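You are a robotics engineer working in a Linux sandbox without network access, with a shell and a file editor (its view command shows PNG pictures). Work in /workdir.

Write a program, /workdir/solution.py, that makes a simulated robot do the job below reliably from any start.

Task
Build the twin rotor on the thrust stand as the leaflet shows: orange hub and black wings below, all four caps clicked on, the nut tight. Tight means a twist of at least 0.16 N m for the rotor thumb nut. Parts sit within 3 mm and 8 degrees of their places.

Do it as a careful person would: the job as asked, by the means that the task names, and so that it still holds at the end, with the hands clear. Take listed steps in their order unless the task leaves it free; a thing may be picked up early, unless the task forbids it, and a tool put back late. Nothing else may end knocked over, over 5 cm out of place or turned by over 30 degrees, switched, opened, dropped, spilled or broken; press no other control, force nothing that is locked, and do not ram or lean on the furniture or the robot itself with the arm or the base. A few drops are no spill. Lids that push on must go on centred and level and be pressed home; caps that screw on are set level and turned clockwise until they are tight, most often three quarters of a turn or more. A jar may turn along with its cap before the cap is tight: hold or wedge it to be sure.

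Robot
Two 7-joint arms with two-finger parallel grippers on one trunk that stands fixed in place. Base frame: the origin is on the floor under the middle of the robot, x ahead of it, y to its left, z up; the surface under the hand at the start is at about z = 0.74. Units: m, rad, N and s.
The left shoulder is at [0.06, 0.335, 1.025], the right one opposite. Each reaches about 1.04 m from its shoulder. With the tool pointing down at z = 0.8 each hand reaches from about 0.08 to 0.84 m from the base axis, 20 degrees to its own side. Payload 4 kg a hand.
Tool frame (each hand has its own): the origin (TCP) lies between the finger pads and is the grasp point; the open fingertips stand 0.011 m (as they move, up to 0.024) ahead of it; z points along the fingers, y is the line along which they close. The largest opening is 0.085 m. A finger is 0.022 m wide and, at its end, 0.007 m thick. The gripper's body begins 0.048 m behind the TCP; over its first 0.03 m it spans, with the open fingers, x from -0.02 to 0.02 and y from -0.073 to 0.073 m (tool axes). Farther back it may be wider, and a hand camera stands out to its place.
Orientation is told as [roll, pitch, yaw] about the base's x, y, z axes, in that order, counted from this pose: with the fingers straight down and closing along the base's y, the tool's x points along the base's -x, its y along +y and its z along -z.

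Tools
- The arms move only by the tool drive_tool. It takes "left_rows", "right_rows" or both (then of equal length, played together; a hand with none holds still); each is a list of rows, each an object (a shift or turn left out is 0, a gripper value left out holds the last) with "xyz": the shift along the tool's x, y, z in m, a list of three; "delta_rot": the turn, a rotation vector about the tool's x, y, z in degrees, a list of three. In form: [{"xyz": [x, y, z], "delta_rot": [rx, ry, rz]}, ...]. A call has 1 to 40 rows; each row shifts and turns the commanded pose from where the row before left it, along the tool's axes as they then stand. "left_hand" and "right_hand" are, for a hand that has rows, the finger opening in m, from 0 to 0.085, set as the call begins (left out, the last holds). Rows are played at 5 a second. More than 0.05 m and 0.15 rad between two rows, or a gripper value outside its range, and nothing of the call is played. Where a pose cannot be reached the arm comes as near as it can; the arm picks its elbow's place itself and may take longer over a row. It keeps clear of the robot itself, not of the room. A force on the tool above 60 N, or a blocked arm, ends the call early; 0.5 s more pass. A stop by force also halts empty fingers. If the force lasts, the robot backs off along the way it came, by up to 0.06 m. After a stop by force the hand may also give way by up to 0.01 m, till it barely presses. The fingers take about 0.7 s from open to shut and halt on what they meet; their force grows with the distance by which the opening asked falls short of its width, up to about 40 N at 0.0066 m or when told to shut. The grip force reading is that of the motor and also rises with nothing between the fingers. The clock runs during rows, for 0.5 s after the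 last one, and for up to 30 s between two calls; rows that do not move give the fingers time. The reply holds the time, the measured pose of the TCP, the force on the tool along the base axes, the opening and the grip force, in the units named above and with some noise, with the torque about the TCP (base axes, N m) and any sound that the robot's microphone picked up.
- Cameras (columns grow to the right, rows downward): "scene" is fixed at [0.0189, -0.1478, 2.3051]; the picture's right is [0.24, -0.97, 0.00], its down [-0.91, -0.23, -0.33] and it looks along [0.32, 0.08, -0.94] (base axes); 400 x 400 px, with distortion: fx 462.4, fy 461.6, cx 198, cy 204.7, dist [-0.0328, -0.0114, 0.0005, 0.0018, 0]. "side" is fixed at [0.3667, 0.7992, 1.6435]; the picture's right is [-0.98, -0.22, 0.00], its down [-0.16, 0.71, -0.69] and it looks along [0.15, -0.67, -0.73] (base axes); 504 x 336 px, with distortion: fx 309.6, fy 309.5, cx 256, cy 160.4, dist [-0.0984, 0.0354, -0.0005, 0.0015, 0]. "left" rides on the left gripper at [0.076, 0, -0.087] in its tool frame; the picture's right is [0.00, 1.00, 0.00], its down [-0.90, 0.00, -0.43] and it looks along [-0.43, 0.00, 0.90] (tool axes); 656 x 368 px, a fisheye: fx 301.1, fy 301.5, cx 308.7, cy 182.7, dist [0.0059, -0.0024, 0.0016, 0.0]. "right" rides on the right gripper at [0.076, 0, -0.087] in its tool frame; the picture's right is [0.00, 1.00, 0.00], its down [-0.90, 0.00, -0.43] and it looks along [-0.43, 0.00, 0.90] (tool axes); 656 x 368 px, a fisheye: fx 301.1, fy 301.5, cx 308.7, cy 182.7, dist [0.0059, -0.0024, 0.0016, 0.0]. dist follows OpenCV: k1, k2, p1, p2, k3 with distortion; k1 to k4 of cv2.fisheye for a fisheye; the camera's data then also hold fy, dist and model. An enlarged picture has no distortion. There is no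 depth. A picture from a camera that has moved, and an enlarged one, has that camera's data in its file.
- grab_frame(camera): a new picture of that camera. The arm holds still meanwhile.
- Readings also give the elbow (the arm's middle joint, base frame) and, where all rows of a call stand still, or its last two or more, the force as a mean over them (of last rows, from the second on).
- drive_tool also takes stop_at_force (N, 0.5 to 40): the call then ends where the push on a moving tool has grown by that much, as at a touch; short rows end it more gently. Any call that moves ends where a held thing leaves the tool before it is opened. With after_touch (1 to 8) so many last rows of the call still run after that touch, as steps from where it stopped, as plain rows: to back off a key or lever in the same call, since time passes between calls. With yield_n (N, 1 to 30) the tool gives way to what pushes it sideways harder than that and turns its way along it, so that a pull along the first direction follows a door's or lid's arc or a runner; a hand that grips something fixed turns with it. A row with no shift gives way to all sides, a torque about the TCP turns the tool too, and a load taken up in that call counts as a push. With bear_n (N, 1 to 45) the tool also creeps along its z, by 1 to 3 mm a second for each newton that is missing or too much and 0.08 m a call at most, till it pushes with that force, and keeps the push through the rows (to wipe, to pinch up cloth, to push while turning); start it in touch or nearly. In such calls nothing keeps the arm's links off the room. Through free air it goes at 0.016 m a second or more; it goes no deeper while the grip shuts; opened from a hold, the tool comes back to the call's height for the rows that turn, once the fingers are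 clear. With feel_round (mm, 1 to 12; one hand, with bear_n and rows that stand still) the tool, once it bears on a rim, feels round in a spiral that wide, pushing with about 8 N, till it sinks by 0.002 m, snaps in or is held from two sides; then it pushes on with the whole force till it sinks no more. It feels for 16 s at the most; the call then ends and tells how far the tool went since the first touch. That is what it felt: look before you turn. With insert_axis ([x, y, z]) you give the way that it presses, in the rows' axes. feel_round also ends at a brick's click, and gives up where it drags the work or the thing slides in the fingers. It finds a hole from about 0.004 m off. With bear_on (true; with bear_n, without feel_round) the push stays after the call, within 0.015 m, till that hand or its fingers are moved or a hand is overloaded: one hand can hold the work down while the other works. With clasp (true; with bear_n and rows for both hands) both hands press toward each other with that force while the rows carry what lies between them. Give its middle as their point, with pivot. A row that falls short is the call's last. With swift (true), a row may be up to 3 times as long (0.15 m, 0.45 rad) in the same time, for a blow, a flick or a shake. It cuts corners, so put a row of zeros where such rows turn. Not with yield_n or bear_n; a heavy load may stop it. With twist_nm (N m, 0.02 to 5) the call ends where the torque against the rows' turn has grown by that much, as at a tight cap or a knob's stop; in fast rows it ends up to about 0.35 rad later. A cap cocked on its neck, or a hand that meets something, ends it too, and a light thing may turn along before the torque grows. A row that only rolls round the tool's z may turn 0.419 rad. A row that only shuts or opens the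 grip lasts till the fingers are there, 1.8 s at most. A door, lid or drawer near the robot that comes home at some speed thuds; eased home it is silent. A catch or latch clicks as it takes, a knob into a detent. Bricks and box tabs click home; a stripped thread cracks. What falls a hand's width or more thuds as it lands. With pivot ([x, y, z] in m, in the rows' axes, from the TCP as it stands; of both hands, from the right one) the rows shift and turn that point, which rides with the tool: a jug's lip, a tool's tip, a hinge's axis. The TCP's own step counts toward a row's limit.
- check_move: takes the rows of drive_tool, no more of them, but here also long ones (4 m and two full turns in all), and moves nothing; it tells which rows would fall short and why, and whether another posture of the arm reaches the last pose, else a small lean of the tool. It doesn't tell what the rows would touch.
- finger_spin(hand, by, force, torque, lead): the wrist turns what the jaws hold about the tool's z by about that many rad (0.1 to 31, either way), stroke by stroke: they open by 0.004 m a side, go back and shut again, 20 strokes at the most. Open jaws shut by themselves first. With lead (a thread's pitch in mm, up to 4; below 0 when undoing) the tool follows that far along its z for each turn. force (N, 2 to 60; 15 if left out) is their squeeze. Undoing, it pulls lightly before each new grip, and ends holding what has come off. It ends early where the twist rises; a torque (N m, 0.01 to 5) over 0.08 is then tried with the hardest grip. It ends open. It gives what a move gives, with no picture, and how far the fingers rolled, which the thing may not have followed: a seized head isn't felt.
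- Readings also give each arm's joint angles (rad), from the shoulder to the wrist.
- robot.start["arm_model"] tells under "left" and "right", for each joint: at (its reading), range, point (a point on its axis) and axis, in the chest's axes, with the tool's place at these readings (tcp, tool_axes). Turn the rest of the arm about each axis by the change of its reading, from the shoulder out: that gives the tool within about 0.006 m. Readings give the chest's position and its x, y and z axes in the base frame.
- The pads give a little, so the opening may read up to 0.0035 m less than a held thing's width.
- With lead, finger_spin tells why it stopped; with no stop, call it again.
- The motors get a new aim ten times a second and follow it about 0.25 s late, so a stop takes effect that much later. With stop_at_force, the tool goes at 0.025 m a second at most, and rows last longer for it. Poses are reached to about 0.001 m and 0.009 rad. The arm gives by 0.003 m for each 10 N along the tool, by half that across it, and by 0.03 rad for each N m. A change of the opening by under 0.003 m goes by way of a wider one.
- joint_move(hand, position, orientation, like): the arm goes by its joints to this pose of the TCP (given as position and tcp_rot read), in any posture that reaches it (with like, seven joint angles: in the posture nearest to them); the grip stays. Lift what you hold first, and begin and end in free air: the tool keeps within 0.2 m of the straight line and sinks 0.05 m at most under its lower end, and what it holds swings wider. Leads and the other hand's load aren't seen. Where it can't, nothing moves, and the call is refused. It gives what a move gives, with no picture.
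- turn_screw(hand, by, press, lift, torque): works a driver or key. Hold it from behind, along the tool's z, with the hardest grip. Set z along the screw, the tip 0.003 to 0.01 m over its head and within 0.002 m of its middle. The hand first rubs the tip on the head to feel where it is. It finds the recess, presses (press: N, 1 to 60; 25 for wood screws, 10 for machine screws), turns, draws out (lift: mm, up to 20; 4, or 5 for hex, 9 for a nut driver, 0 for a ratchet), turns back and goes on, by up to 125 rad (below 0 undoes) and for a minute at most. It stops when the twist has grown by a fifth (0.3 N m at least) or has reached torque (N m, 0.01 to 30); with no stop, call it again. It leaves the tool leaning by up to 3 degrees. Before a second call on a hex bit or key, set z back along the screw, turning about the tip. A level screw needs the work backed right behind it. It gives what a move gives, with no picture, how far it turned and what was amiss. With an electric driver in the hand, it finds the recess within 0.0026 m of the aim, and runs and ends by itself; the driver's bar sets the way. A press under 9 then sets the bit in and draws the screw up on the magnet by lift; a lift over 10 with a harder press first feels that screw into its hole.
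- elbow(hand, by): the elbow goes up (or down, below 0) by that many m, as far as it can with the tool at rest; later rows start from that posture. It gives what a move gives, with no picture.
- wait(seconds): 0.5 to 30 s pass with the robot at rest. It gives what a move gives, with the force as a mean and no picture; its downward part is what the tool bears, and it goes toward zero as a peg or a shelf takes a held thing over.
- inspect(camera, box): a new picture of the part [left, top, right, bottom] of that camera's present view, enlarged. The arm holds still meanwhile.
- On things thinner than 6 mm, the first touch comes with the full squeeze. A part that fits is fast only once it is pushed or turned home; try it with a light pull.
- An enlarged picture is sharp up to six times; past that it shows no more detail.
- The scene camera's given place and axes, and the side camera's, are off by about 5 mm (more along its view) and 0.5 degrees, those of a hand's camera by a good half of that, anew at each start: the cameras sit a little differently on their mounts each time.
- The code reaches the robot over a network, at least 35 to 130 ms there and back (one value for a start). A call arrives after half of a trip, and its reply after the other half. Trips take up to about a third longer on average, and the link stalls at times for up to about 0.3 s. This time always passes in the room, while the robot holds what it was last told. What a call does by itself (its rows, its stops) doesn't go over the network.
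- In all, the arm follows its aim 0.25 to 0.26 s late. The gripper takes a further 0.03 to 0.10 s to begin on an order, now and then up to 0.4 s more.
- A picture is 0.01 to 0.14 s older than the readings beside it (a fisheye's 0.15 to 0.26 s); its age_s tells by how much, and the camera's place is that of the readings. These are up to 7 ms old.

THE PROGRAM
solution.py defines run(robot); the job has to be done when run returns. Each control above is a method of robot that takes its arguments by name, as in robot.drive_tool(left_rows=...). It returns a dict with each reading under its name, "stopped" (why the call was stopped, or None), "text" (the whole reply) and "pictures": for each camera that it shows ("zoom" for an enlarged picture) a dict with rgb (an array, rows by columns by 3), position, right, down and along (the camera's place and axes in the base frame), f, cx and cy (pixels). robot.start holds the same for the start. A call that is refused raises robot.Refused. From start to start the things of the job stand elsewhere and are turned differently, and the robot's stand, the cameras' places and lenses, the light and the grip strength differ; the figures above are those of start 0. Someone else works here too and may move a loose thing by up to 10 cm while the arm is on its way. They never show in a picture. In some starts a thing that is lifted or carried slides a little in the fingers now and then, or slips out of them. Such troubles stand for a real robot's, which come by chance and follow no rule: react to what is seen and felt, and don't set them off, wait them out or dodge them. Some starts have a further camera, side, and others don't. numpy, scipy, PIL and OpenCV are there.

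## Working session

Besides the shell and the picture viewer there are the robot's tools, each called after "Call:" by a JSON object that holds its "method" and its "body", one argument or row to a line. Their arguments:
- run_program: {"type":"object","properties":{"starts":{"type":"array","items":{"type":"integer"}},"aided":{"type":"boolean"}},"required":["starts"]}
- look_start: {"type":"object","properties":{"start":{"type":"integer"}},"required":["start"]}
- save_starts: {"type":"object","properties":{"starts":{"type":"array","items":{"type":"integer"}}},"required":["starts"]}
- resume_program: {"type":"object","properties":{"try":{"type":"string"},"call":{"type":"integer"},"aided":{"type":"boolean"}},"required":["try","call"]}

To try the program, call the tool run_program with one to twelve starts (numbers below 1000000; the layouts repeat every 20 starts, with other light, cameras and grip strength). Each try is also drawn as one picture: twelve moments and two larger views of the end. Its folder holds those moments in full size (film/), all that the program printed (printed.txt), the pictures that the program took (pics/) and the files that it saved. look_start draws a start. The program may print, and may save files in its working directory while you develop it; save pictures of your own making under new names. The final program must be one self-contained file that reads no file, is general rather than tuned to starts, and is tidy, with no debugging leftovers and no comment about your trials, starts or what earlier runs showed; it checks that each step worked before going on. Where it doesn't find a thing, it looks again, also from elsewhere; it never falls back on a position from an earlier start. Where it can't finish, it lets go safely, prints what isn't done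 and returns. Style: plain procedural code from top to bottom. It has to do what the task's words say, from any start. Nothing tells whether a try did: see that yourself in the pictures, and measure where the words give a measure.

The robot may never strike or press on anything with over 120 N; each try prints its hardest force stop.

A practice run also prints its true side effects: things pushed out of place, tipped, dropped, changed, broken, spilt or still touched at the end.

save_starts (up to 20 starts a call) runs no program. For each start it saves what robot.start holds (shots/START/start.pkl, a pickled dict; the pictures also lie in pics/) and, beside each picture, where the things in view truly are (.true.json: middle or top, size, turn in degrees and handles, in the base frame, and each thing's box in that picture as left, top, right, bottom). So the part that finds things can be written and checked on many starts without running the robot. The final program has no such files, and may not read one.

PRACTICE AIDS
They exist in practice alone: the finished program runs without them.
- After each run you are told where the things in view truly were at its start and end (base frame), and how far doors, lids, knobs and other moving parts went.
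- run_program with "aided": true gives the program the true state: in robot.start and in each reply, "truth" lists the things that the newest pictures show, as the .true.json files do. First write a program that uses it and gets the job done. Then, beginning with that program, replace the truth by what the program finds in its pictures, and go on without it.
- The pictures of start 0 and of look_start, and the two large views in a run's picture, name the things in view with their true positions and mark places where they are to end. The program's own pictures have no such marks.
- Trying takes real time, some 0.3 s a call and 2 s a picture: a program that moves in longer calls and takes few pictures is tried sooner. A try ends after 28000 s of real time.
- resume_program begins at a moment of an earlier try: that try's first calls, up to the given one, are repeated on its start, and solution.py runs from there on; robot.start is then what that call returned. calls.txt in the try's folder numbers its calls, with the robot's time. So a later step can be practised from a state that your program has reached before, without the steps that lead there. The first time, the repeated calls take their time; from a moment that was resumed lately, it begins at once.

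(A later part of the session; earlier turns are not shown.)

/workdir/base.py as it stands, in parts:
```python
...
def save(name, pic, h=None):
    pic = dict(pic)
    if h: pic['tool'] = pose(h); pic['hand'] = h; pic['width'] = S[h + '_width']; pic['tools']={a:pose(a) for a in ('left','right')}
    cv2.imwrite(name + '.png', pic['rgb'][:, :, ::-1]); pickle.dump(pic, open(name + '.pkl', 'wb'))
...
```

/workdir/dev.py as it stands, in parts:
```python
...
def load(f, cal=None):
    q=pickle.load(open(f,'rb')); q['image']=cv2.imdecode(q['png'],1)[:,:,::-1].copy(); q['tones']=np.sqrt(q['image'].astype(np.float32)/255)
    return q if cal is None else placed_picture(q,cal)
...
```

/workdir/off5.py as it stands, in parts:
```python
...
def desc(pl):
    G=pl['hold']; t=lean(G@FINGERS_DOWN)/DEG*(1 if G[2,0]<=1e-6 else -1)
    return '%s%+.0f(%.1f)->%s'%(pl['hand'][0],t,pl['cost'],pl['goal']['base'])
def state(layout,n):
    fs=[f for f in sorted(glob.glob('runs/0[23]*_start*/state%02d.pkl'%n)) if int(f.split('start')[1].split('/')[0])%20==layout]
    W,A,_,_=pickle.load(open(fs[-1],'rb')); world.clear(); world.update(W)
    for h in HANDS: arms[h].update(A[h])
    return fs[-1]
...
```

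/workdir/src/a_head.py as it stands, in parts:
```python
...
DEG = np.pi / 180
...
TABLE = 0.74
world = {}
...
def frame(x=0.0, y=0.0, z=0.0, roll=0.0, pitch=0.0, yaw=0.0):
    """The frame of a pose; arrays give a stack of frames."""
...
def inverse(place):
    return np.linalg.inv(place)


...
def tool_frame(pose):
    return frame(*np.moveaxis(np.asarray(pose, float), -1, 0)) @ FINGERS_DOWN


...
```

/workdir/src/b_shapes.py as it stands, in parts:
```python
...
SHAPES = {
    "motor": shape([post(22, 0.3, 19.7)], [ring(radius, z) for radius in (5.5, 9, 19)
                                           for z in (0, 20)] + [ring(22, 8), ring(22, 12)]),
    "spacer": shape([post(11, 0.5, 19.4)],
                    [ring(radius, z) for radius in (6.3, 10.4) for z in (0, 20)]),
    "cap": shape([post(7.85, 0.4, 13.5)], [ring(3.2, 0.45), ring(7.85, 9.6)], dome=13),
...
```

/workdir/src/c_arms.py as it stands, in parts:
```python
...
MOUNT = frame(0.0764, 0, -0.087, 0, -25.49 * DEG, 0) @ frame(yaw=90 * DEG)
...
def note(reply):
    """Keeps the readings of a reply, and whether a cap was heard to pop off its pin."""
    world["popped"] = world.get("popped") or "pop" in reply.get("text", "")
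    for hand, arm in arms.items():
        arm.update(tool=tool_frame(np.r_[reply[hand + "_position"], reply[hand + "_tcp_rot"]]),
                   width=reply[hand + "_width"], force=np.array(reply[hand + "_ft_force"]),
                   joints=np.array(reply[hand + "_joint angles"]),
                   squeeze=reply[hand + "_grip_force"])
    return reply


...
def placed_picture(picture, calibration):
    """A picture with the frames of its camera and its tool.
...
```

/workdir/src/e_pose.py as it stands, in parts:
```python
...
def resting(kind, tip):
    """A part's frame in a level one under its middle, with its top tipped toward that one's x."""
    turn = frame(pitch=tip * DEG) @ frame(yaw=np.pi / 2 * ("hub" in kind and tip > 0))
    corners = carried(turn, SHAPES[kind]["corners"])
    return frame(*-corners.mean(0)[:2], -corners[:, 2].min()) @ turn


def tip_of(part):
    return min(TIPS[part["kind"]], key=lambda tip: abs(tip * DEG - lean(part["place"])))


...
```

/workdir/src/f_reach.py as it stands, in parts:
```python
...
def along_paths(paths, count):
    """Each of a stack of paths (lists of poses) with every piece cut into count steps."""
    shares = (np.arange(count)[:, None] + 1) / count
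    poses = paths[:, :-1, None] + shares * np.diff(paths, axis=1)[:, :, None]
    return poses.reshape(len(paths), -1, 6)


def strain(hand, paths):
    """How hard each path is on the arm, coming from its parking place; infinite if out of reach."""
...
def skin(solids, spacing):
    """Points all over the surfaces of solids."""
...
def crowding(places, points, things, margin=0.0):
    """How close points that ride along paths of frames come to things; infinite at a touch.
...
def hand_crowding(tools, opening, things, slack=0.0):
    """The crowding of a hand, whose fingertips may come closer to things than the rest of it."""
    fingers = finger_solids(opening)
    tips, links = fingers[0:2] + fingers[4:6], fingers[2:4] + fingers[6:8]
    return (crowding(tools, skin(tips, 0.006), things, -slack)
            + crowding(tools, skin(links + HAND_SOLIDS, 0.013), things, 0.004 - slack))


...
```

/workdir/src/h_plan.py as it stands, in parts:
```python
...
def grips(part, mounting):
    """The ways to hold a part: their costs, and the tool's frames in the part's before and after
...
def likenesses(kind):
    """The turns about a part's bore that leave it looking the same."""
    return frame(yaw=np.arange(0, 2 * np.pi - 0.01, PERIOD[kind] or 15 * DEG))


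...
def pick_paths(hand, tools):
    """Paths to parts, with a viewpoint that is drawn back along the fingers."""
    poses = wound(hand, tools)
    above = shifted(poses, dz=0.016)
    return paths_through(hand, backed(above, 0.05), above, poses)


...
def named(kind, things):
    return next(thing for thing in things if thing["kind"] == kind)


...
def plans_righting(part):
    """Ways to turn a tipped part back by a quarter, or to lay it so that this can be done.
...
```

Call:
{"method": "run_program", "body": {
  "starts": [74,75,76,77,78,79,80,88]
}}

```text
start 74: the program ran to its end; ended at 1213 s after 437 calls; force stops 0; side effects: none; picture: runs/041_start74/film.png
truly, at the start (base frame, m): ring motor middle [0.305, 0.018, 0.75], turned 85.0 degrees; orange rotor hub middle [0.568, 0.338, 0.757], turned 54.0 degrees; black rotor wing middle [0.422, 0.15, 0.751], turned 112.0 degrees; black rotor wing middle [0.476, 0.183, 0.751], turned 112.0 degrees; spacer sleeve middle [0.43, -0.005, 0.75], turned -55.0 degrees; ring motor middle [0.492, -0.44, 0.75], turned 129.0 degrees; blue rotor hub middle [0.622, -0.168, 0.757], turned 74.0 degrees; white rotor wing middle [0.63, 0.094, 0.744], turned 131.0 degrees; white rotor wing middle [0.348, -0.291, 0.744], turned -55.0 degrees; solar panel middle [0.618, -0.055, 0.748], turned -80.0 degrees; pin cap middle [0.307, 0.401, 0.747], turned -30.0 degrees; pin cap middle [0.398, 0.329, 0.747], turned 71.0 degrees; pin cap middle [0.414, -0.118, 0.747], turned -116.0 degrees; pin cap middle [0.406, -0.169, 0.747], turned -112.0 degrees; rotor thumb nut middle [0.362, -0.061, 0.748], turned 60.0 degrees; wing rest middle [0.453, 0.156, 0.745], turned 112.0 degrees
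truly, at the end (base frame, m): ring motor middle [0.505, -0.03, 0.79], turned 101.0 degrees; orange rotor hub middle [0.505, -0.03, 0.817], turned -89.0 degrees; black rotor wing middle [0.508, -0.13, 0.811], turned -88.0 degrees; black rotor wing middle [0.504, 0.071, 0.811], turned 90.0 degrees; spacer sleeve middle [0.505, -0.03, 0.844], turned -99.0 degrees; ring motor middle [0.505, -0.03, 0.864], turned 128.0 degrees; blue rotor hub middle [0.505, -0.03, 0.891], turned 0.0 degrees; white rotor wing middle [0.404, -0.031, 0.885], turned -179.0 degrees; white rotor wing middle [0.605, -0.028, 0.885], turned 2.0 degrees; solar panel middle [0.505, -0.03, 0.916], turned -89.0 degrees; pin cap middle [0.535, -0.03, 0.899], turned 154.0 degrees; pin cap middle [0.475, -0.03, 0.899], turned -168.0 degrees; pin cap middle [0.504, 0.0, 0.825], turned -144.0 degrees; pin cap middle [0.505, -0.06, 0.825], turned -112.0 degrees; rotor thumb nut middle [0.505, -0.03, 0.933], turned 45.0 degrees; wing rest middle [0.535, -0.305, 0.745], turned -90.0 degrees

start 75: the program ran to its end; ended at 1575 s after 574 calls; force stops 0; side effects: none; picture: runs/041_start75/film.png
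truly, at the start (base frame, m): ring motor middle [0.761, 0.287, 0.75], turned 44.0 degrees; orange rotor hub middle [0.76, 0.06, 0.757], turned -113.0 degrees; black rotor wing middle [0.496, 0.17, 0.744], turned 85.0 degrees; black rotor wing middle [0.438, 0.476, 0.744], turned 132.0 degrees; spacer sleeve middle [0.529, 0.061, 0.75], turned 91.0 degrees; ring motor middle [0.678, -0.108, 0.75], turned -65.0 degrees; blue rotor hub middle [0.572, -0.098, 0.757], turned 138.0 degrees; white rotor wing middle [0.472, -0.23, 0.744], turned 158.0 degrees; white rotor wing middle [0.679, -0.483, 0.744], turned -41.0 degrees; solar panel middle [0.854, 0.027, 0.748], turned -75.0 degrees; pin cap middle [0.785, 0.228, 0.747], turned 172.0 degrees; pin cap middle [0.469, 0.307, 0.747], turned 102.0 degrees; pin cap middle [0.774, -0.218, 0.747], turned -140.0 degrees; pin cap middle [0.453, 0.017, 0.747], turned -2.0 degrees; rotor thumb nut middle [0.462, -0.032, 0.748], turned 162.0 degrees; wing rest middle [0.635, -0.255, 0.745], turned -90.0 degrees
truly, at the end (base frame, m): ring motor middle [0.605, 0.02, 0.864], turned 44.0 degrees; orange rotor hub middle [0.605, 0.02, 0.817], turned -90.0 degrees; black rotor wing middle [0.606, -0.081, 0.811], turned -89.0 degrees; black rotor wing middle [0.605, 0.12, 0.811], turned 90.0 degrees; spacer sleeve middle [0.605, 0.02, 0.844], turned 150.0 degrees; ring motor middle [0.605, 0.02, 0.79], turned -64.0 degrees; blue rotor hub middle [0.605, 0.02, 0.891], turned 0.0 degrees; white rotor wing middle [0.504, 0.019, 0.885], turned -179.0 degrees; white rotor wing middle [0.705, 0.02, 0.885], turned 0.0 degrees; solar panel middle [0.605, 0.02, 0.916], turned -89.0 degrees; pin cap middle [0.635, 0.02, 0.899], turned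 179.0 degrees; pin cap middle [0.605, 0.05, 0.825], turned 103.0 degrees; pin cap middle [0.575, 0.02, 0.899], turned -137.0 degrees; pin cap middle [0.605, -0.01, 0.825], turned -18.0 degrees; rotor thumb nut middle [0.605, 0.02, 0.933], turned 162.0 degrees
motor: stopped in row 14 (left hand): the held thing left the tool
white wing: stopped in row 7 (right hand): the held thing left the tool
cap: the fingers didn't get it

start 76: the program ran to its end; ended at 1421 s after 548 calls; force stops 0; side effects: none; picture: runs/041_start76/film.png
truly, at the start (base frame, m): ring motor middle [0.584, 0.235, 0.75], turned -150.0 degrees; orange rotor hub middle [0.432, 0.278, 0.757], turned -86.0 degrees; black rotor wing middle [0.52, 0.415, 0.744], turned 86.0 degrees; black rotor wing middle [0.734, 0.507, 0.744], turned 82.0 degrees; spacer sleeve middle [0.532, -0.012, 0.75], turned 150.0 degrees; ring motor middle [0.67, 0.253, 0.75], turned -87.0 degrees; blue rotor hub middle [0.484, -0.131, 0.757], turned 94.0 degrees; white rotor wing middle [0.682, 0.053, 0.744], turned -114.0 degrees; white rotor wing middle [0.541, -0.341, 0.744], turned 174.0 degrees; solar panel middle [0.82, -0.019, 0.748], turned -138.0 degrees; pin cap middle [0.497, 0.542, 0.747], turned 4.0 degrees; pin cap middle [0.52, 0.149, 0.747], turned 180.0 degrees; pin cap middle [0.555, -0.255, 0.747], turned -115.0 degrees; pin cap middle [0.731, -0.097, 0.747], turned 15.0 degrees; rotor thumb nut middle [0.825, -0.141, 0.748], turned 82.0 degrees
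truly, at the end (base frame, m): ring motor middle [0.605, 0.12, 0.79], turned -150.0 degrees; orange rotor hub middle [0.605, 0.12, 0.817], turned -89.0 degrees; black rotor wing middle [0.605, 0.221, 0.811], turned 89.0 degrees; black rotor wing middle [0.604, 0.019, 0.811], turned -91.0 degrees; spacer sleeve middle [0.605, 0.12, 0.844], turned 165.0 degrees; ring motor middle [0.605, 0.12, 0.864], turned -97.0 degrees; blue rotor hub middle [0.605, 0.12, 0.891], turned 180.0 degrees; white rotor wing middle [0.705, 0.118, 0.885], turned -2.0 degrees; white rotor wing middle [0.504, 0.122, 0.885], turned 179.0 degrees; solar panel middle [0.605, 0.12, 0.916], turned -179.0 degrees; pin cap middle [0.575, 0.12, 0.899], turned 2.0 degrees; pin cap middle [0.605, 0.09, 0.825], turned -90.0 degrees; pin cap middle [0.635, 0.12, 0.899], turned -132.0 degrees; pin cap middle [0.604, 0.15, 0.825], turned -32.0 degrees; rotor thumb nut middle [0.605, 0.12, 0.933], turned 158.0 degrees; wing rest middle [0.635, 0.395, 0.745], turned 90.0 degrees
black wing: the fingers didn't get it

start 77: the program ran to its end; ended at 1252 s after 459 calls; force stops 0; side effects: none; picture: runs/041_start77/film.png
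truly, at the start (base frame, m): ring motor middle [0.515, 0.065, 0.75], turned -107.0 degrees; orange rotor hub middle [0.669, 0.198, 0.757], turned 108.0 degrees; black rotor wing middle [0.764, 0.133, 0.744], turned -102.0 degrees; black rotor wing middle [0.662, 0.432, 0.751], turned 71.0 degrees; spacer sleeve middle [0.456, 0.552, 0.75], turned 119.0 degrees; ring motor middle [0.48, 0.186, 0.75], turned -140.0 degrees; blue rotor hub middle [0.435, -0.003, 0.757], turned -172.0 degrees; white rotor wing middle [0.474, -0.217, 0.744], turned -24.0 degrees; white rotor wing middle [0.551, -0.366, 0.744], turned 7.0 degrees; solar panel middle [0.739, -0.017, 0.748], turned -66.0 degrees; pin cap middle [0.465, 0.366, 0.747], turned -98.0 degrees; pin cap middle [0.615, 0.275, 0.747], turned -42.0 degrees; pin cap middle [0.756, -0.105, 0.747], turned -2.0 degrees; pin cap middle [0.364, -0.226, 0.747], turned 152.0 degrees; rotor thumb nut middle [0.549, -0.08, 0.748], turned -86.0 degrees
truly, at the end (base frame, m): ring motor middle [0.605, 0.07, 0.79], turned -92.0 degrees; orange rotor hub middle [0.605, 0.07, 0.817], turned 89.0 degrees; black rotor wing middle [0.605, 0.171, 0.811], turned 90.0 degrees; black rotor wing middle [0.606, -0.03, 0.811], turned -89.0 degrees; spacer sleeve middle [0.605, 0.07, 0.844], turned 119.0 degrees; ring motor middle [0.605, 0.07, 0.864], turned -140.0 degrees; blue rotor hub middle [0.605, 0.07, 0.891], turned -180.0 degrees; white rotor wing middle [0.504, 0.069, 0.885], turned -180.0 degrees; white rotor wing middle [0.705, 0.071, 0.885], turned 1.0 degrees; solar panel middle [0.605, 0.07, 0.916], turned -90.0 degrees; pin cap middle [0.635, 0.07, 0.899], turned -98.0 degrees; pin cap middle [0.605, 0.1, 0.825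], turned -55.0 degrees; pin cap middle [0.575, 0.07, 0.899], turned 166.0 degrees; rotor thumb nut middle [0.605, 0.07, 0.933], turned -115.0 degrees; wing rest middle [0.611, 0.394, 0.745], turned 75.0 degrees
blue hub: it isn't where it was

start 78: the program ran to its end; ended at 1396 s after 534 calls; force stops 0; side effects: none; picture: runs/041_start78/film.png
truly, at the start (base frame, m): ring motor middle [0.634, 0.083, 0.75], turned -116.0 degrees; orange rotor hub middle [0.387, 0.104, 0.757], turned -158.0 degrees; black rotor wing middle [0.629, -0.044, 0.744], turned -15.0 degrees; black rotor wing middle [0.609, 0.454, 0.75], turned -38.0 degrees; spacer sleeve middle [0.559, 0.263, 0.75], turned 115.0 degrees; ring motor middle [0.365, -0.374, 0.75], turned -160.0 degrees; blue rotor hub middle [0.479, -0.208, 0.757], turned 95.0 degrees; white rotor wing middle [0.701, -0.279, 0.744], turned 15.0 degrees; white rotor wing middle [0.445, -0.038, 0.744], turned -33.0 degrees; solar panel middle [0.788, -0.147, 0.748], turned 48.0 degrees; pin cap middle [0.679, 0.024, 0.747], turned 72.0 degrees; pin cap middle [0.366, 0.179, 0.747], turned -52.0 degrees; pin cap middle [0.524, -0.375, 0.747], turned 119.0 degrees; pin cap middle [0.572, -0.37, 0.747], turned -13.0 degrees; rotor thumb nut middle [0.504, 0.192, 0.748], turned 6.0 degrees; wing rest middle [0.585, -0.205, 0.745], turned -90.0 degrees
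truly, at the end (base frame, m): ring motor middle [0.555, 0.07, 0.864], turned -118.0 degrees; orange rotor hub middle [0.555, 0.07, 0.817], turned -89.0 degrees; black rotor wing middle [0.557, -0.03, 0.811], turned -89.0 degrees; black rotor wing middle [0.555, 0.171, 0.811], turned 89.0 degrees; spacer sleeve middle [0.555, 0.07, 0.844], turned 114.0 degrees; ring motor middle [0.555, 0.07, 0.79], turned -160.0 degrees; blue rotor hub middle [0.555, 0.07, 0.891], turned 180.0 degrees; white rotor wing middle [0.454, 0.072, 0.885], turned 179.0 degrees; white rotor wing middle [0.655, 0.071, 0.885], turned 1.0 degrees; solar panel middle [0.555, 0.07, 0.916], turned 0.0 degrees; pin cap middle [0.554, 0.1, 0.825], turned 60.0 degrees; pin cap middle [0.556, 0.04, 0.825], turned -52.0 degrees; pin cap middle [0.585, 0.07, 0.899], turned 118.0 degrees; pin cap middle [0.525, 0.07, 0.899], turned -13.0 degrees; rotor thumb nut middle [0.555, 0.07, 0.933], turned 7.0 degrees; wing rest middle [0.583, 0.391, 0.745], turned 99.0 degrees

start 79: the program ran to its end; ended at 1084 s after 395 calls; force stops 0; side effects: none; picture: runs/041_start79/film.png
truly, at the start (base frame, m): ring motor middle [0.563, 0.137, 0.75], turned 94.0 degrees; orange rotor hub middle [0.566, 0.38, 0.757], turned 119.0 degrees; black rotor wing middle [0.358, 0.402, 0.751], turned 85.0 degrees; black rotor wing middle [0.435, 0.253, 0.744], turned -7.0 degrees; spacer sleeve middle [0.571, 0.303, 0.75], turned 21.0 degrees; ring motor middle [0.347, 0.115, 0.75], turned 117.0 degrees; blue rotor hub middle [0.337, -0.003, 0.757], turned -44.0 degrees; white rotor wing middle [0.517, -0.182, 0.746], turned 168.0 degrees; white rotor wing middle [0.403, -0.18, 0.751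], turned 82.0 degrees; solar panel middle [0.719, 0.093, 0.748], turned 48.0 degrees; pin cap middle [0.57, 0.227, 0.747], turned -136.0 degrees; pin cap middle [0.256, 0.193, 0.747], turned -128.0 degrees; pin cap middle [0.301, -0.194, 0.747], turned -25.0 degrees; pin cap middle [0.235, -0.299, 0.747], turned -44.0 degrees; rotor thumb nut middle [0.443, -0.349, 0.748], turned 35.0 degrees; wing rest middle [0.458, -0.141, 0.745], turned -98.0 degrees
truly, at the end (base frame, m): ring motor middle [0.455, 0.12, 0.864], turned 88.0 degrees; orange rotor hub middle [0.455, 0.12, 0.817], turned 89.0 degrees; black rotor wing middle [0.454, 0.019, 0.811], turned -90.0 degrees; black rotor wing middle [0.455, 0.22, 0.811], turned 91.0 degrees; spacer sleeve middle [0.455, 0.12, 0.844], turned -10.0 degrees; ring motor middle [0.455, 0.12, 0.79], turned 120.0 degrees; blue rotor hub middle [0.455, 0.12, 0.891], turned 0.0 degrees; white rotor wing middle [0.355, 0.12, 0.885], turned 180.0 degrees; white rotor wing middle [0.555, 0.118, 0.885], turned -1.0 degrees; solar panel middle [0.455, 0.12, 0.916], turned 0.0 degrees; pin cap middle [0.456, 0.15, 0.825], turned 59.0 degrees; pin cap middle [0.454, 0.09, 0.825], turned -145.0 degrees; pin cap middle [0.485, 0.12, 0.899], turned -25.0 degrees; pin cap middle [0.425, 0.12, 0.899], turned 90.0 degrees; rotor thumb nut middle [0.455, 0.12, 0.933], turned 34.0 degrees; wing rest middle [0.388, 0.384, 0.745], turned 85.0 degrees

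start 80: the program ran to its end; ended at 850 s after 297 calls; force stops 0; side effects: none; picture: runs/041_start80/film.png
truly, at the start (base frame, m): ring motor middle [0.381, -0.043, 0.75], turned 1.0 degrees; orange rotor hub middle [0.617, 0.228, 0.757], turned 19.0 degrees; black rotor wing middle [0.385, 0.061, 0.744], turned 1.0 degrees; black rotor wing middle [0.483, 0.388, 0.746], turned 78.0 degrees; spacer sleeve middle [0.477, -0.072, 0.75], turned 12.0 degrees; ring motor middle [0.479, 0.124, 0.75], turned 113.0 degrees; blue rotor hub middle [0.614, -0.453, 0.757], turned 102.0 degrees; white rotor wing middle [0.443, -0.418, 0.744], turned -115.0 degrees; white rotor wing middle [0.79, -0.267, 0.744], turned -72.0 degrees; solar panel middle [0.757, 0.002, 0.748], turned -19.0 degrees; pin cap middle [0.56, 0.419, 0.747], turned 77.0 degrees; pin cap middle [0.362, 0.119, 0.747], turned -121.0 degrees; pin cap middle [0.334, -0.174, 0.747], turned 17.0 degrees; pin cap middle [0.476, -0.017, 0.747], turned -136.0 degrees; rotor thumb nut middle [0.648, 0.032, 0.748], turned -130.0 degrees; wing rest middle [0.47, 0.249, 0.745], turned 78.0 degrees
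truly, at the end (base frame, m): ring motor middle [0.381, -0.043, 0.75], turned 1.0 degrees; orange rotor hub middle [0.481, -0.299, 0.755], turned -71.0 degrees; black rotor wing middle [0.385, 0.061, 0.744], turned 1.0 degrees; black rotor wing middle [0.483, 0.388, 0.746], turned 78.0 degrees; spacer sleeve middle [0.477, -0.072, 0.75], turned 12.0 degrees; ring motor middle [0.555, 0.02, 0.79], turned 112.0 degrees; blue rotor hub middle [0.614, -0.453, 0.757], turned 102.0 degrees; white rotor wing middle [0.442, -0.419, 0.746], turned -116.0 degrees; white rotor wing middle [0.79, -0.267, 0.744], turned -72.0 degrees; solar panel middle [0.757, 0.002, 0.748], turned -19.0 degrees; pin cap middle [0.56, 0.419, 0.747], turned 77.0 degrees; pin cap middle [0.362, 0.119, 0.747], turned -121.0 degrees; pin cap middle [0.334, -0.174, 0.747], turned 17.0 degrees; pin cap middle [0.476, -0.017, 0.747], turned -136.0 degrees; rotor thumb nut middle [0.648, 0.032, 0.748], turned -130.0 degrees
orange hub: stopped in row 12 (right hand): the held thing left the tool
orange hub: no way to it is found
orange hub: no way to it is found
orange hub: no way to it is found
Not done: orange hub, black wing, black wing, cap, cap, spacer, motor, blue hub, white wing, white wing, cap, cap, panel, nut

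start 88: the program ran to its end; ended at 2511 s after 943 calls; force stops 0; side effects: none; picture: runs/041_start88/film.png
truly, at the start (base frame, m): ring motor middle [0.528, -0.058, 0.75], turned -141.0 degrees; orange rotor hub middle [0.694, 0.399, 0.757], turned 61.0 degrees; black rotor wing middle [0.475, 0.171, 0.744], turned 95.0 degrees; black rotor wing middle [0.63, 0.081, 0.744], turned 179.0 degrees; spacer sleeve middle [0.68, -0.058, 0.75], turned 59.0 degrees; ring motor middle [0.414, -0.089, 0.75], turned 22.0 degrees; blue rotor hub middle [0.673, -0.188, 0.757], turned 62.0 degrees; white rotor wing middle [0.418, -0.222, 0.744], turned 71.0 degrees; white rotor wing middle [0.781, -0.453, 0.744], turned -140.0 degrees; solar panel middle [0.86, -0.17, 0.748], turned -58.0 degrees; pin cap middle [0.686, 0.02, 0.747], turned -50.0 degrees; pin cap middle [0.587, 0.041, 0.747], turned -178.0 degrees; pin cap middle [0.548, -0.22, 0.747], turned -78.0 degrees; pin cap middle [0.477, -0.483, 0.747], turned 139.0 degrees; rotor thumb nut middle [0.775, -0.019, 0.748], turned -144.0 degrees
truly, at the end (base frame, m): ring motor middle [0.605, -0.08, 0.864], turned -141.0 degrees; orange rotor hub middle [0.605, -0.08, 0.817], turned -91.0 degrees; black rotor wing middle [0.604, 0.021, 0.811], turned 91.0 degrees; black rotor wing middle [0.603, -0.18, 0.811], turned -91.0 degrees; spacer sleeve middle [0.605, -0.08, 0.844], turned 60.0 degrees; ring motor middle [0.605, -0.08, 0.79], turned 21.0 degrees; blue rotor hub middle [0.605, -0.08, 0.891], turned 0.0 degrees; white rotor wing middle [0.705, -0.079, 0.885], turned 1.0 degrees; white rotor wing middle [0.505, -0.078, 0.885], turned 178.0 degrees; solar panel middle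 [0.605, -0.08, 0.916], turned -90.0 degrees; pin cap middle [0.635, -0.08, 0.899], turned -50.0 degrees; pin cap middle [0.575, -0.08, 0.899], turned -179.0 degrees; pin cap middle [0.605, -0.05, 0.825], turned -139.0 degrees; pin cap middle [0.604, -0.11, 0.825], turned 154.0 degrees; rotor thumb nut middle [0.605, -0.08, 0.933], turned -144.0 degrees; wing rest middle [0.635, -0.355, 0.745], turned -90.0 degrees
cap: the fingers didn't get it
```

```bash
cd /workdir; cp solution.py old/solution_041.py; rm -rf old/src_041; cp -r src old/src_041; awk '$2>150' runs/041_start80/calls.txt | awk '{printf "%s:%s ", $1, substr($4,1,2)}'; echo; python - <<'E'
import os,re,json
calls=[l.split() for l in open('runs/041_start80/calls.txt')]
ins=[(int(c[0]),c[1]) for c in calls if c[-1]=='inspect']
pics=sorted(p for p in os.listdir('runs/041_start80/pics') if p.endswith('zoom.png'))
from PIL import Image
L=[(i,p[:3],round(json.load(open('runs/041_start80/pics/'+p[:-3]+'json'))['f'])) for i,p in zip(ins,pics) if float(i[1])>150]
print(L)
close=[l for l in L if l[2]>900][-8:]
W=Image.new('RGB',(1600,800))
for k,l in enumerate(close): W.paste(Image.open('runs/041_start80/pics/%s_zoom.png'%l[1]).resize((400,400)),(400*(k%4),400*(k//4)))
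W.save('hub80.png'); print(close)
E
```

```text
56:dr 57:in 58:dr 59:dr 60:dr 61:dr 62:in 63:dr 64:dr 65:dr 66:dr 67:dr 68:dr 69:in 70:dr 71:dr 72:ch 73:ch 74:dr 75:in 76:dr 77:dr 78:dr 79:dr 80:dr 81:dr 82:dr 83:dr 84:in 85:dr 86:in 87:dr 88:in 89:dr 90:in 91:dr 92:in 93:dr 94:in 95:dr 96:dr 97:in 98:dr 99:in 100:dr 101:in 102:dr 103:in 104:dr 105:in 106:dr 107:in 108:dr 109:dr 110:in 111:dr 112:in 113:dr 114:in 115:dr 116:in 117:dr 118:in 119:dr 120:dr 121:in 122:dr 123:in 124:dr 125:in 126:dr 127:in 128:dr 129:in 130:dr 131:dr 132:in 133:dr 134:in 135:dr 136:in 137:dr 138:in 139:dr 140:dr 141:dr 142:dr 143:in 144:dr 145:in 146:dr 147:in 148:dr 149:in 150:dr 151:dr 152:dr 153:in 154:dr 155:in 156:dr 157:in 158:dr 159:in 160:dr 161:dr 162:dr 163:dr 164:dr 165:in 166:dr 167:in 168:dr 169:in 170:dr 171:in 172:dr 173:in 174:dr 175:in 176:dr 177:dr 178:in 179:dr 180:in 181:dr 182:in 183:dr 184:in 185:dr 186:in 187:dr 188:in 189:dr 190:dr 191:in 192:dr 193:in 194:dr 195:in 196:dr 197:in 198:dr 199:in 200:dr 201:jo 202:dr 203:in 204:dr 205:in 206:dr 207:in 208:dr 209:in 210:dr 211:in 212:dr 213:jo 214:dr 215:in 216:dr 217:in 218:dr 219:in 220:dr 221:in 222:dr 223:dr 224:dr 225:in 226:dr 227:in 228:dr 229:in 230:dr 231:in 232:dr 233:dr 234:dr 235:dr 236:dr 237:in 238:dr 239:in 240:dr 241:in 242:dr 243:in 244:dr 245:in 246:dr 247:in 248:dr 249:dr 250:in 251:dr 252:in 253:dr 254:in 255:dr 256:in 257:dr 258:in 259:dr 260:in 261:dr 262:dr 263:in 264:dr 265:in 266:dr 267:in 268:dr 269:in 270:dr 271:in 272:dr 273:jo 274:dr 275:in 276:dr 277:in 278:dr 279:in 280:dr 281:in 282:dr 283:in 284:dr 285:jo 286:dr 287:in 288:dr 289:in 290:dr 291:in 292:dr 293:in 294:dr 295:dr 296:dr 297:dr 
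[((57, '153.9'), '076', 1291), ((62, '166.5'), '082', 881), ((69, '185.5'), '091', 606), ((75, '199.8'), '098', 999), ((84, '221.6'), '109', 330), ((86, '223.8'), '111', 330), ((88, '226.3'), '113', 330), ((90, '228.6'), '116', 330), ((92, '231.6'), '118', 330), ((94, '236.6'), '120', 330), ((97, '243.5'), '124', 330), ((99, '245.8'), '126', 330), ((101, '248.2'), '128', 330), ((103, '250.5'), '130', 330), ((105, '253.6'), '132', 330), ((107, '258.6'), '135', 330), ((110, '276.9'), '139', 330), ((112, '279.8'), '141', 330), ((114, '283.2'), '143', 330), ((116, '285.4'), '145', 330), ((118, '287.7'), '147', 330), ((121, '294.8'), '151', 330), ((123, '297.7'), '153', 330), ((125, '301.9'), '155', 330), ((127, '304.1'), '157', 330), ((129, '306.4'), '159', 330), ((132, '342.9'), '164', 908), ((134, '347.7'), '166', 896), ((136, '353.6'), '168', 895), ((138, '358.8'), '170', 909), ((143, '387.8'), '177', 896), ((145, '394.1'), '179', 885), ((147, '402.1'), '181', 882), ((149, '410.6'), '184', 886), ((153, '437.0'), '189', 880), ((155, '443.4'), '191', 896), ((157, '449.5'), '193', 899), ((159, '456.1'), '195', 882), ((165, '474.2'), '202', 330), ((167, '476.5'), '204', 330), ((169, '478.9'), '206', 330), ((171, '481.2'), '208', 330), ((173, '484.2'), '210', 330), ((175, '489.2'), '212', 330), ((178, '495.5'), '215', 330), ((180, '497.7'), '218', 330), ((182, '500.2'), '220', 330), ((184, '502.4'), '222', 330), ((186, '505.5'), '224', 330), ((188, '510.5'), '226', 330), ((191, '527.6'), '230', 330), ((193, '530.4'), '232', 330), ((195, '533.9'), '234', 330), ((197, '536.1'), '236', 330), ((199, '538.3'), '238', 330), ((203, '548.5'), '242', 330), ((205, '551.3'), '244', 330), ((207, '554.8'), '246', 330), ((209, '557.0'), '249', 330), ((211, '559.2'), '251', 330), ((215, '599.3'),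 '256', 1295), ((217, '604.5'), '258', 891), ((219, '609.8'), '260', 898), ((221, '615.0'), '262', 906), ((225, '640.9'), '267', 895), ((227, '646.8'), '269', 895), ((229, '653.0'), '271', 898), ((231, '659.4'), '273', 890), ((237, '682.7'), '280', 330), ((239, '685.0'), '282', 330), ((241, '687.4'), '284', 330), ((243, '689.7'), '286', 330), ((245, '692.7'), '288', 330), ((247, '697.7'), '290', 330), ((250, '703.9'), '293', 330), ((252, '706.1'), '295', 330), ((254, '708.5'), '297', 330), ((256, '710.8'), '299', 330), ((258, '713.8'), '301', 330), ((260, '719.0'), '304', 330), ((263, '737.7'), '307', 330), ((265, '740.5'), '309', 330), ((267, '744.7'), '311', 330), ((269, '747.0'), '313', 330), ((271, '749.2'), '315', 330), ((275, '757.8'), '320', 330), ((277, '760.6'), '322', 330), ((279, '764.1'), '324', 330), ((281, '766.5'), '326', 330), ((283, '768.7'), '328', 330), ((287, '811.0'), '333', 890), ((289, '816.6'), '335', 879), ((291, '821.7'), '337', 921), ((293, '826.7'), '339', 875)]
[((57, '153.9'), '076', 1291), ((75, '199.8'), '098', 999), ((132, '342.9'), '164', 908), ((138, '358.8'), '170', 909), ((215, '599.3'), '256', 1295), ((221, '615.0'), '262', 906), ((291, '821.7'), '337', 921)]
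```

View /workdir/hub80.png

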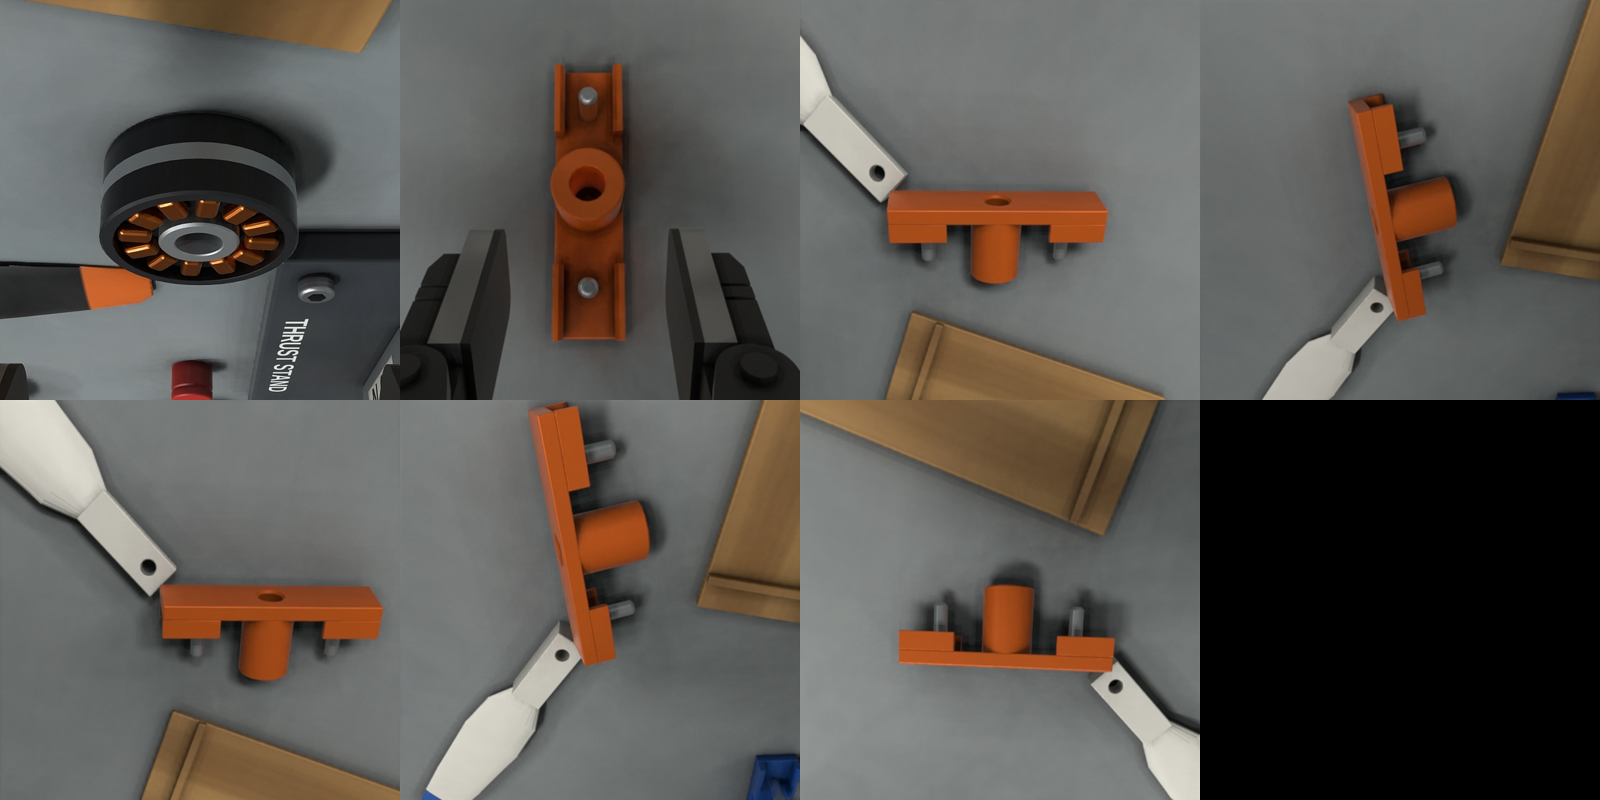

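View /workdir/runs/041_start80/film.png

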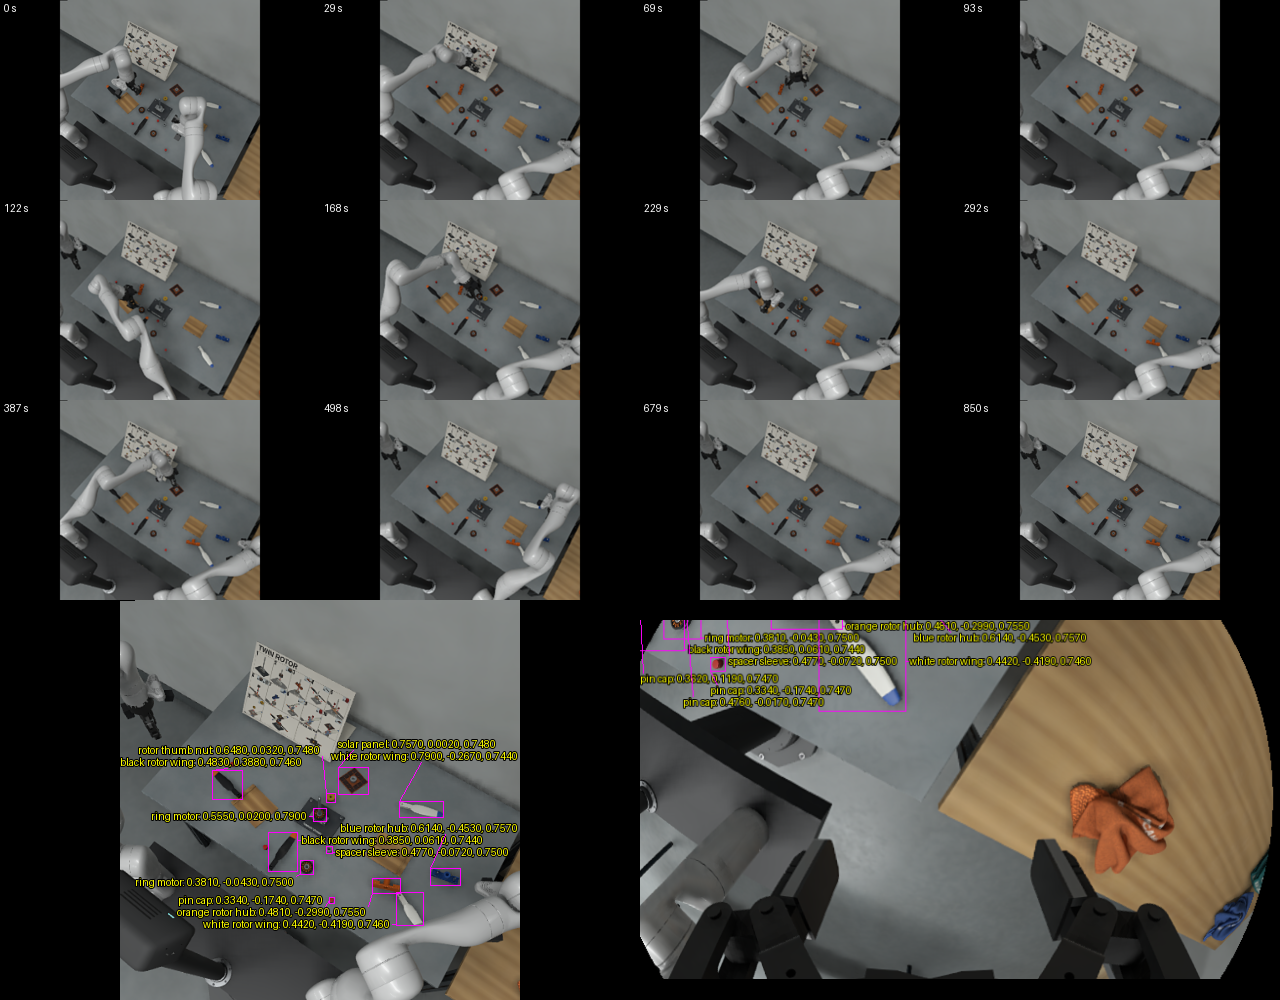

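```bash
cd /workdir && cat > off7.py <<'E'
from off5 import *
from PIL import Image
def picture(n,hand='right'):
    j=json.load(open('runs/041_start80/pics/%03d_zoom.json'%n)); im=np.array(Image.open('runs/041_start80/pics/%03d_zoom.png'%n).convert('RGB'))
    cam=np.eye(4); cam[:3,:3]=np.array([j['right'],j['down'],j['along']]).T; cam[:3,3]=j['position']
    p={'hand':hand,'image':im,'f':j['f'],'centre':np.array([j['cx'],j['cy']]),'axes':cam[:3,:3],'reading':cam@inverse(MOUNT),'width':0.085,'tones':np.sqrt(im.astype(np.float32)/255)}
    return placed_picture(p,np.zeros(9))
state(0,1)
hub=named('orange hub',world['things'])
for roll in (0,-5,-8):
    hub['place']=frame(0.481,-0.299,TABLE+0.046*np.sin(-roll*DEG),roll=roll*DEG,yaw=19*DEG)@resting('orange hub',90)
    t0=time.time(); pl=plans_righting(hub); print(roll,tip_of(hub),[desc(p) for p in pl[:3]],'%.0fs'%(time.time()-t0),flush=True)
    efforts,grasps,holds=grips(hub,False); turns=likenesses('orange hub')
    opened=(turns@grasps[:,None]).reshape(-1,4,4); held=np.repeat(inverse(holds),len(turns),0)
    paths=pick_paths('right',hub['place']@opened); tools=tool_frame(along_paths(paths,4))
    others=[t for t in world['things'] if t is not hub]
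    for name,th in (('all',world['things']),('no hub',others),('only hub',[hub]),('wings',[t for t in others if 'wing' in t['kind']]),('rests',[t for t in others if t['kind']=='rest'])):
        print('  ',name,hand_crowding(tools,0.072,th)[::2].round(1),hand_crowding(tools,0.072,th)[1::2].round(1))
    print('   strain',strain('right',paths).round(1))
    print('   load',crowding(tool_frame(along_paths(paths[:,:-1],16))@held[:,None],skin(SHAPES['orange hub']['bulk'],0.008),others).round(1))
E
timeout 120 python off7.py
```

```text
0 90 ['r-60(6.8)->table'] 0s
   all [0.7 0.6 0.5 inf 0.7 0.6 0.5 0.5] [inf inf inf inf inf inf inf inf]
   no hub [0.1 0.1 0.1 inf 0.1 0.1 0.1 0.1] [inf inf inf inf inf inf inf inf]
   only hub [0.7 0.6 0.5 0.6 0.7 0.6 0.5 0.5] [inf inf inf inf inf inf inf inf]
   wings [0.1 0.1 0.1 0.2 0.1 0.1 0.1 0.1] [inf inf inf inf inf inf inf inf]
   rests [0.1 0.1 0.1 inf 0.1 0.1 0.1 0.1] [inf inf inf inf inf inf inf inf]
   strain [0.1 inf 1.9 inf inf inf inf inf 0.5 inf 2.4 inf inf inf inf inf]
   load [0.5 inf 0.5 inf 0.5 inf 0.5 inf 0.5 inf 0.5 inf 0.5 inf 0.5 inf]
-5 90 ['r-60(5.0)->table'] 0s
   all [0.7 0.6 0.5 0.9 0.7 0.6 0.5 0.5] [inf inf inf inf inf inf inf inf]
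   no hub [0.1 0.1 0.1 0.5 0.1 0.1 0.1 0.1] [inf inf inf inf inf inf inf inf]
   only hub [0.7 0.5 0.5 0.5 0.7 0.5 0.5 0.5] [inf inf inf inf inf inf inf inf]
   wings [0.1 0.1 0.1 0.1 0.1 0.1 0.1 0.1] [inf inf inf inf inf inf inf inf]
   rests [0.1 0.1 0.1 0.5 0.1 0.1 0.1 0.1] [inf inf inf inf inf inf inf inf]
   strain [0.1 inf 1.7 inf inf inf inf inf 1.  inf 2.4 inf inf inf inf inf]
   load [ 0. inf  0. inf  0. inf  0. inf  0. inf  0. inf  0. inf  0. inf]
-8 90 ['r-60(5.0)->table'] 0s
   all [0.7 0.5 0.5 0.7 0.7 0.5 0.5 0.5] [inf inf inf inf inf inf inf inf]
   no hub [0.1 0.1 0.1 0.3 0.1 0.1 0.1 0.1] [inf inf inf inf inf inf inf inf]
   only hub [0.7 0.5 0.5 0.5 0.7 0.5 0.5 0.5] [inf inf inf inf inf inf inf inf]
   wings [0.1 0.1 0.1 0.1 0.1 0.1 0.1 0.1] [inf inf inf inf inf inf inf inf]
   rests [0.1 0.1 0.1 0.3 0.1 0.1 0.1 0.1] [inf inf inf inf inf inf inf inf]
   strain [0.1 inf 1.6 inf inf inf inf inf 1.6 inf 2.5 inf inf inf inf inf]
   load [ 0. inf  0. inf  0. inf  0. inf  0. inf  0. inf  0. inf  0. inf]
```

```bash
cd /workdir && sed -n 1,48p src/g_calibrate.py; sed -n 77,90p src/g_calibrate.py; python - <<'E'
import os,json
pics=sorted(p for p in os.listdir('runs/041_start80/pics') if p.endswith('zoom.png'))
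print([(p[:3],round(json.load(open('runs/041_start80/pics/'+p[:-3]+'json'))['f'])) for p in pics[:28]])
print(json.load(open('runs/041_start80/pics/164_zoom.json')))
E
```

```text
# ---------------------------------------------------------------- calibrating on the stand's screws

def socket_pixel(picture, point):
    """Where the dark socket of the screw near a point appears; None if it doesn't show."""
    step = 0.1 * MM
    xs, ys = np.mgrid[-110:111, -110:111] * step
    points = point + np.stack([xs, ys, 0 * xs], -1)
    spots = pixels(picture, points)
    grey = np.log(sample(picture["image"].mean(2).astype(np.float32), spots) + 10)
    radius = np.hypot(xs, ys)[70:-70, 70:-70]
    head, socket = (radius > 2.7 * MM) & (radius < 3.5 * MM), radius < 2 * MM
    match = cv2.filter2D(grey, -1, (head / head.sum() - socket / socket.sum()).astype(np.float32))
    best = np.unravel_index(match.argmax(), match.shape)
    if match[best] > 0.3 and in_picture(picture, spots[best], 15):
        return spots[best]
    return None


def solve_calibration(pictures, stand):
    """The camera's calibration, the stand's frame as that hand knows it, and the typical miss."""
    sightings = []
    for index, picture in enumerate(pictures):
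        screws = carried(stand, SCREWS)
        seen = in_sight(picture, screws, [(SHAPES["stand"]["solids"][1:], stand)])
        for screw, point in zip(SCREWS[seen], screws[seen]):
            spot = socket_pixel(picture, point)
            if spot is not None:
                sightings.append((index, screw, spot))

    def moved_stand(values):
        return stand @ frame(*values[9:12], yaw=values[12])

    def misses(values):
        views = [placed_picture(picture, values[:9]) for picture in pictures]
        place = moved_stand(values)
        off = [(pixels(views[index], carried(place, screw[None]))[0] - spot)
               * pixel_size(views[index], place) / (0.15 * MM) for index, screw, spot in sightings]
        turns = [Rotation.from_matrix(view["tool"][:3, :3] @ view["reading"][:3, :3].T).as_rotvec()
                 / 0.0015 for view in views]
        return np.concatenate(off + turns + [values / 0.006, [(place[2, 3] - TABLE) / (0.15 * MM)]])

    solved = least_squares(misses, np.zeros(13), x_scale=1e-3, loss="soft_l1")
    miss = np.median(np.abs(solved.fun[:2 * len(sightings)])) * 0.15 * MM
    return solved.x[:9], moved_stand(solved.x), miss if len(sightings) >= 14 else np.inf


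def calibrate(robot, hand, stand):
    """Calibrates a hand's camera, with more pictures if the first ones don't agree."""
    pictures = []
    for rise in (0.0, 0.02, 0.01):
        for pose in calibration_views(hand, stand):
            change_view(robot, hand, shifted(pose, dz=rise))
            pictures.append(snap(robot, hand, stand[:3, 3], 0.095))
        calibration, place, miss = solve_calibration(pictures, stand)
        if miss < 0.25 * MM:
            arms[hand].update(calibration=calibration, stand=place)
            return True
    return False
[('006', 330), ('009', 330), ('011', 330), ('014', 330), ('016', 330), ('019', 330), ('023', 330), ('025', 330), ('027', 330), ('030', 330), ('032', 330), ('035', 330), ('039', 1034), ('042', 1036), ('045', 1026), ('048', 1145), ('051', 1050), ('057', 1036), ('060', 1044), ('063', 1025), ('066', 1144), ('068', 1048), ('076', 1291), ('082', 881), ('091', 606), ('098', 999), ('109', 330), ('111', 330)]
{'position': [0.4398, -0.319, 1.0095], 'right': [-0.3402, 0.9403, 0.001], 'down': [0.85, 0.3071, 0.428], 'along': [0.4022, 0.1465, -0.9038], 'f': 908.0, 'cx': 319.1, 'cy': 650.0, 'age_s': 0.226}
```

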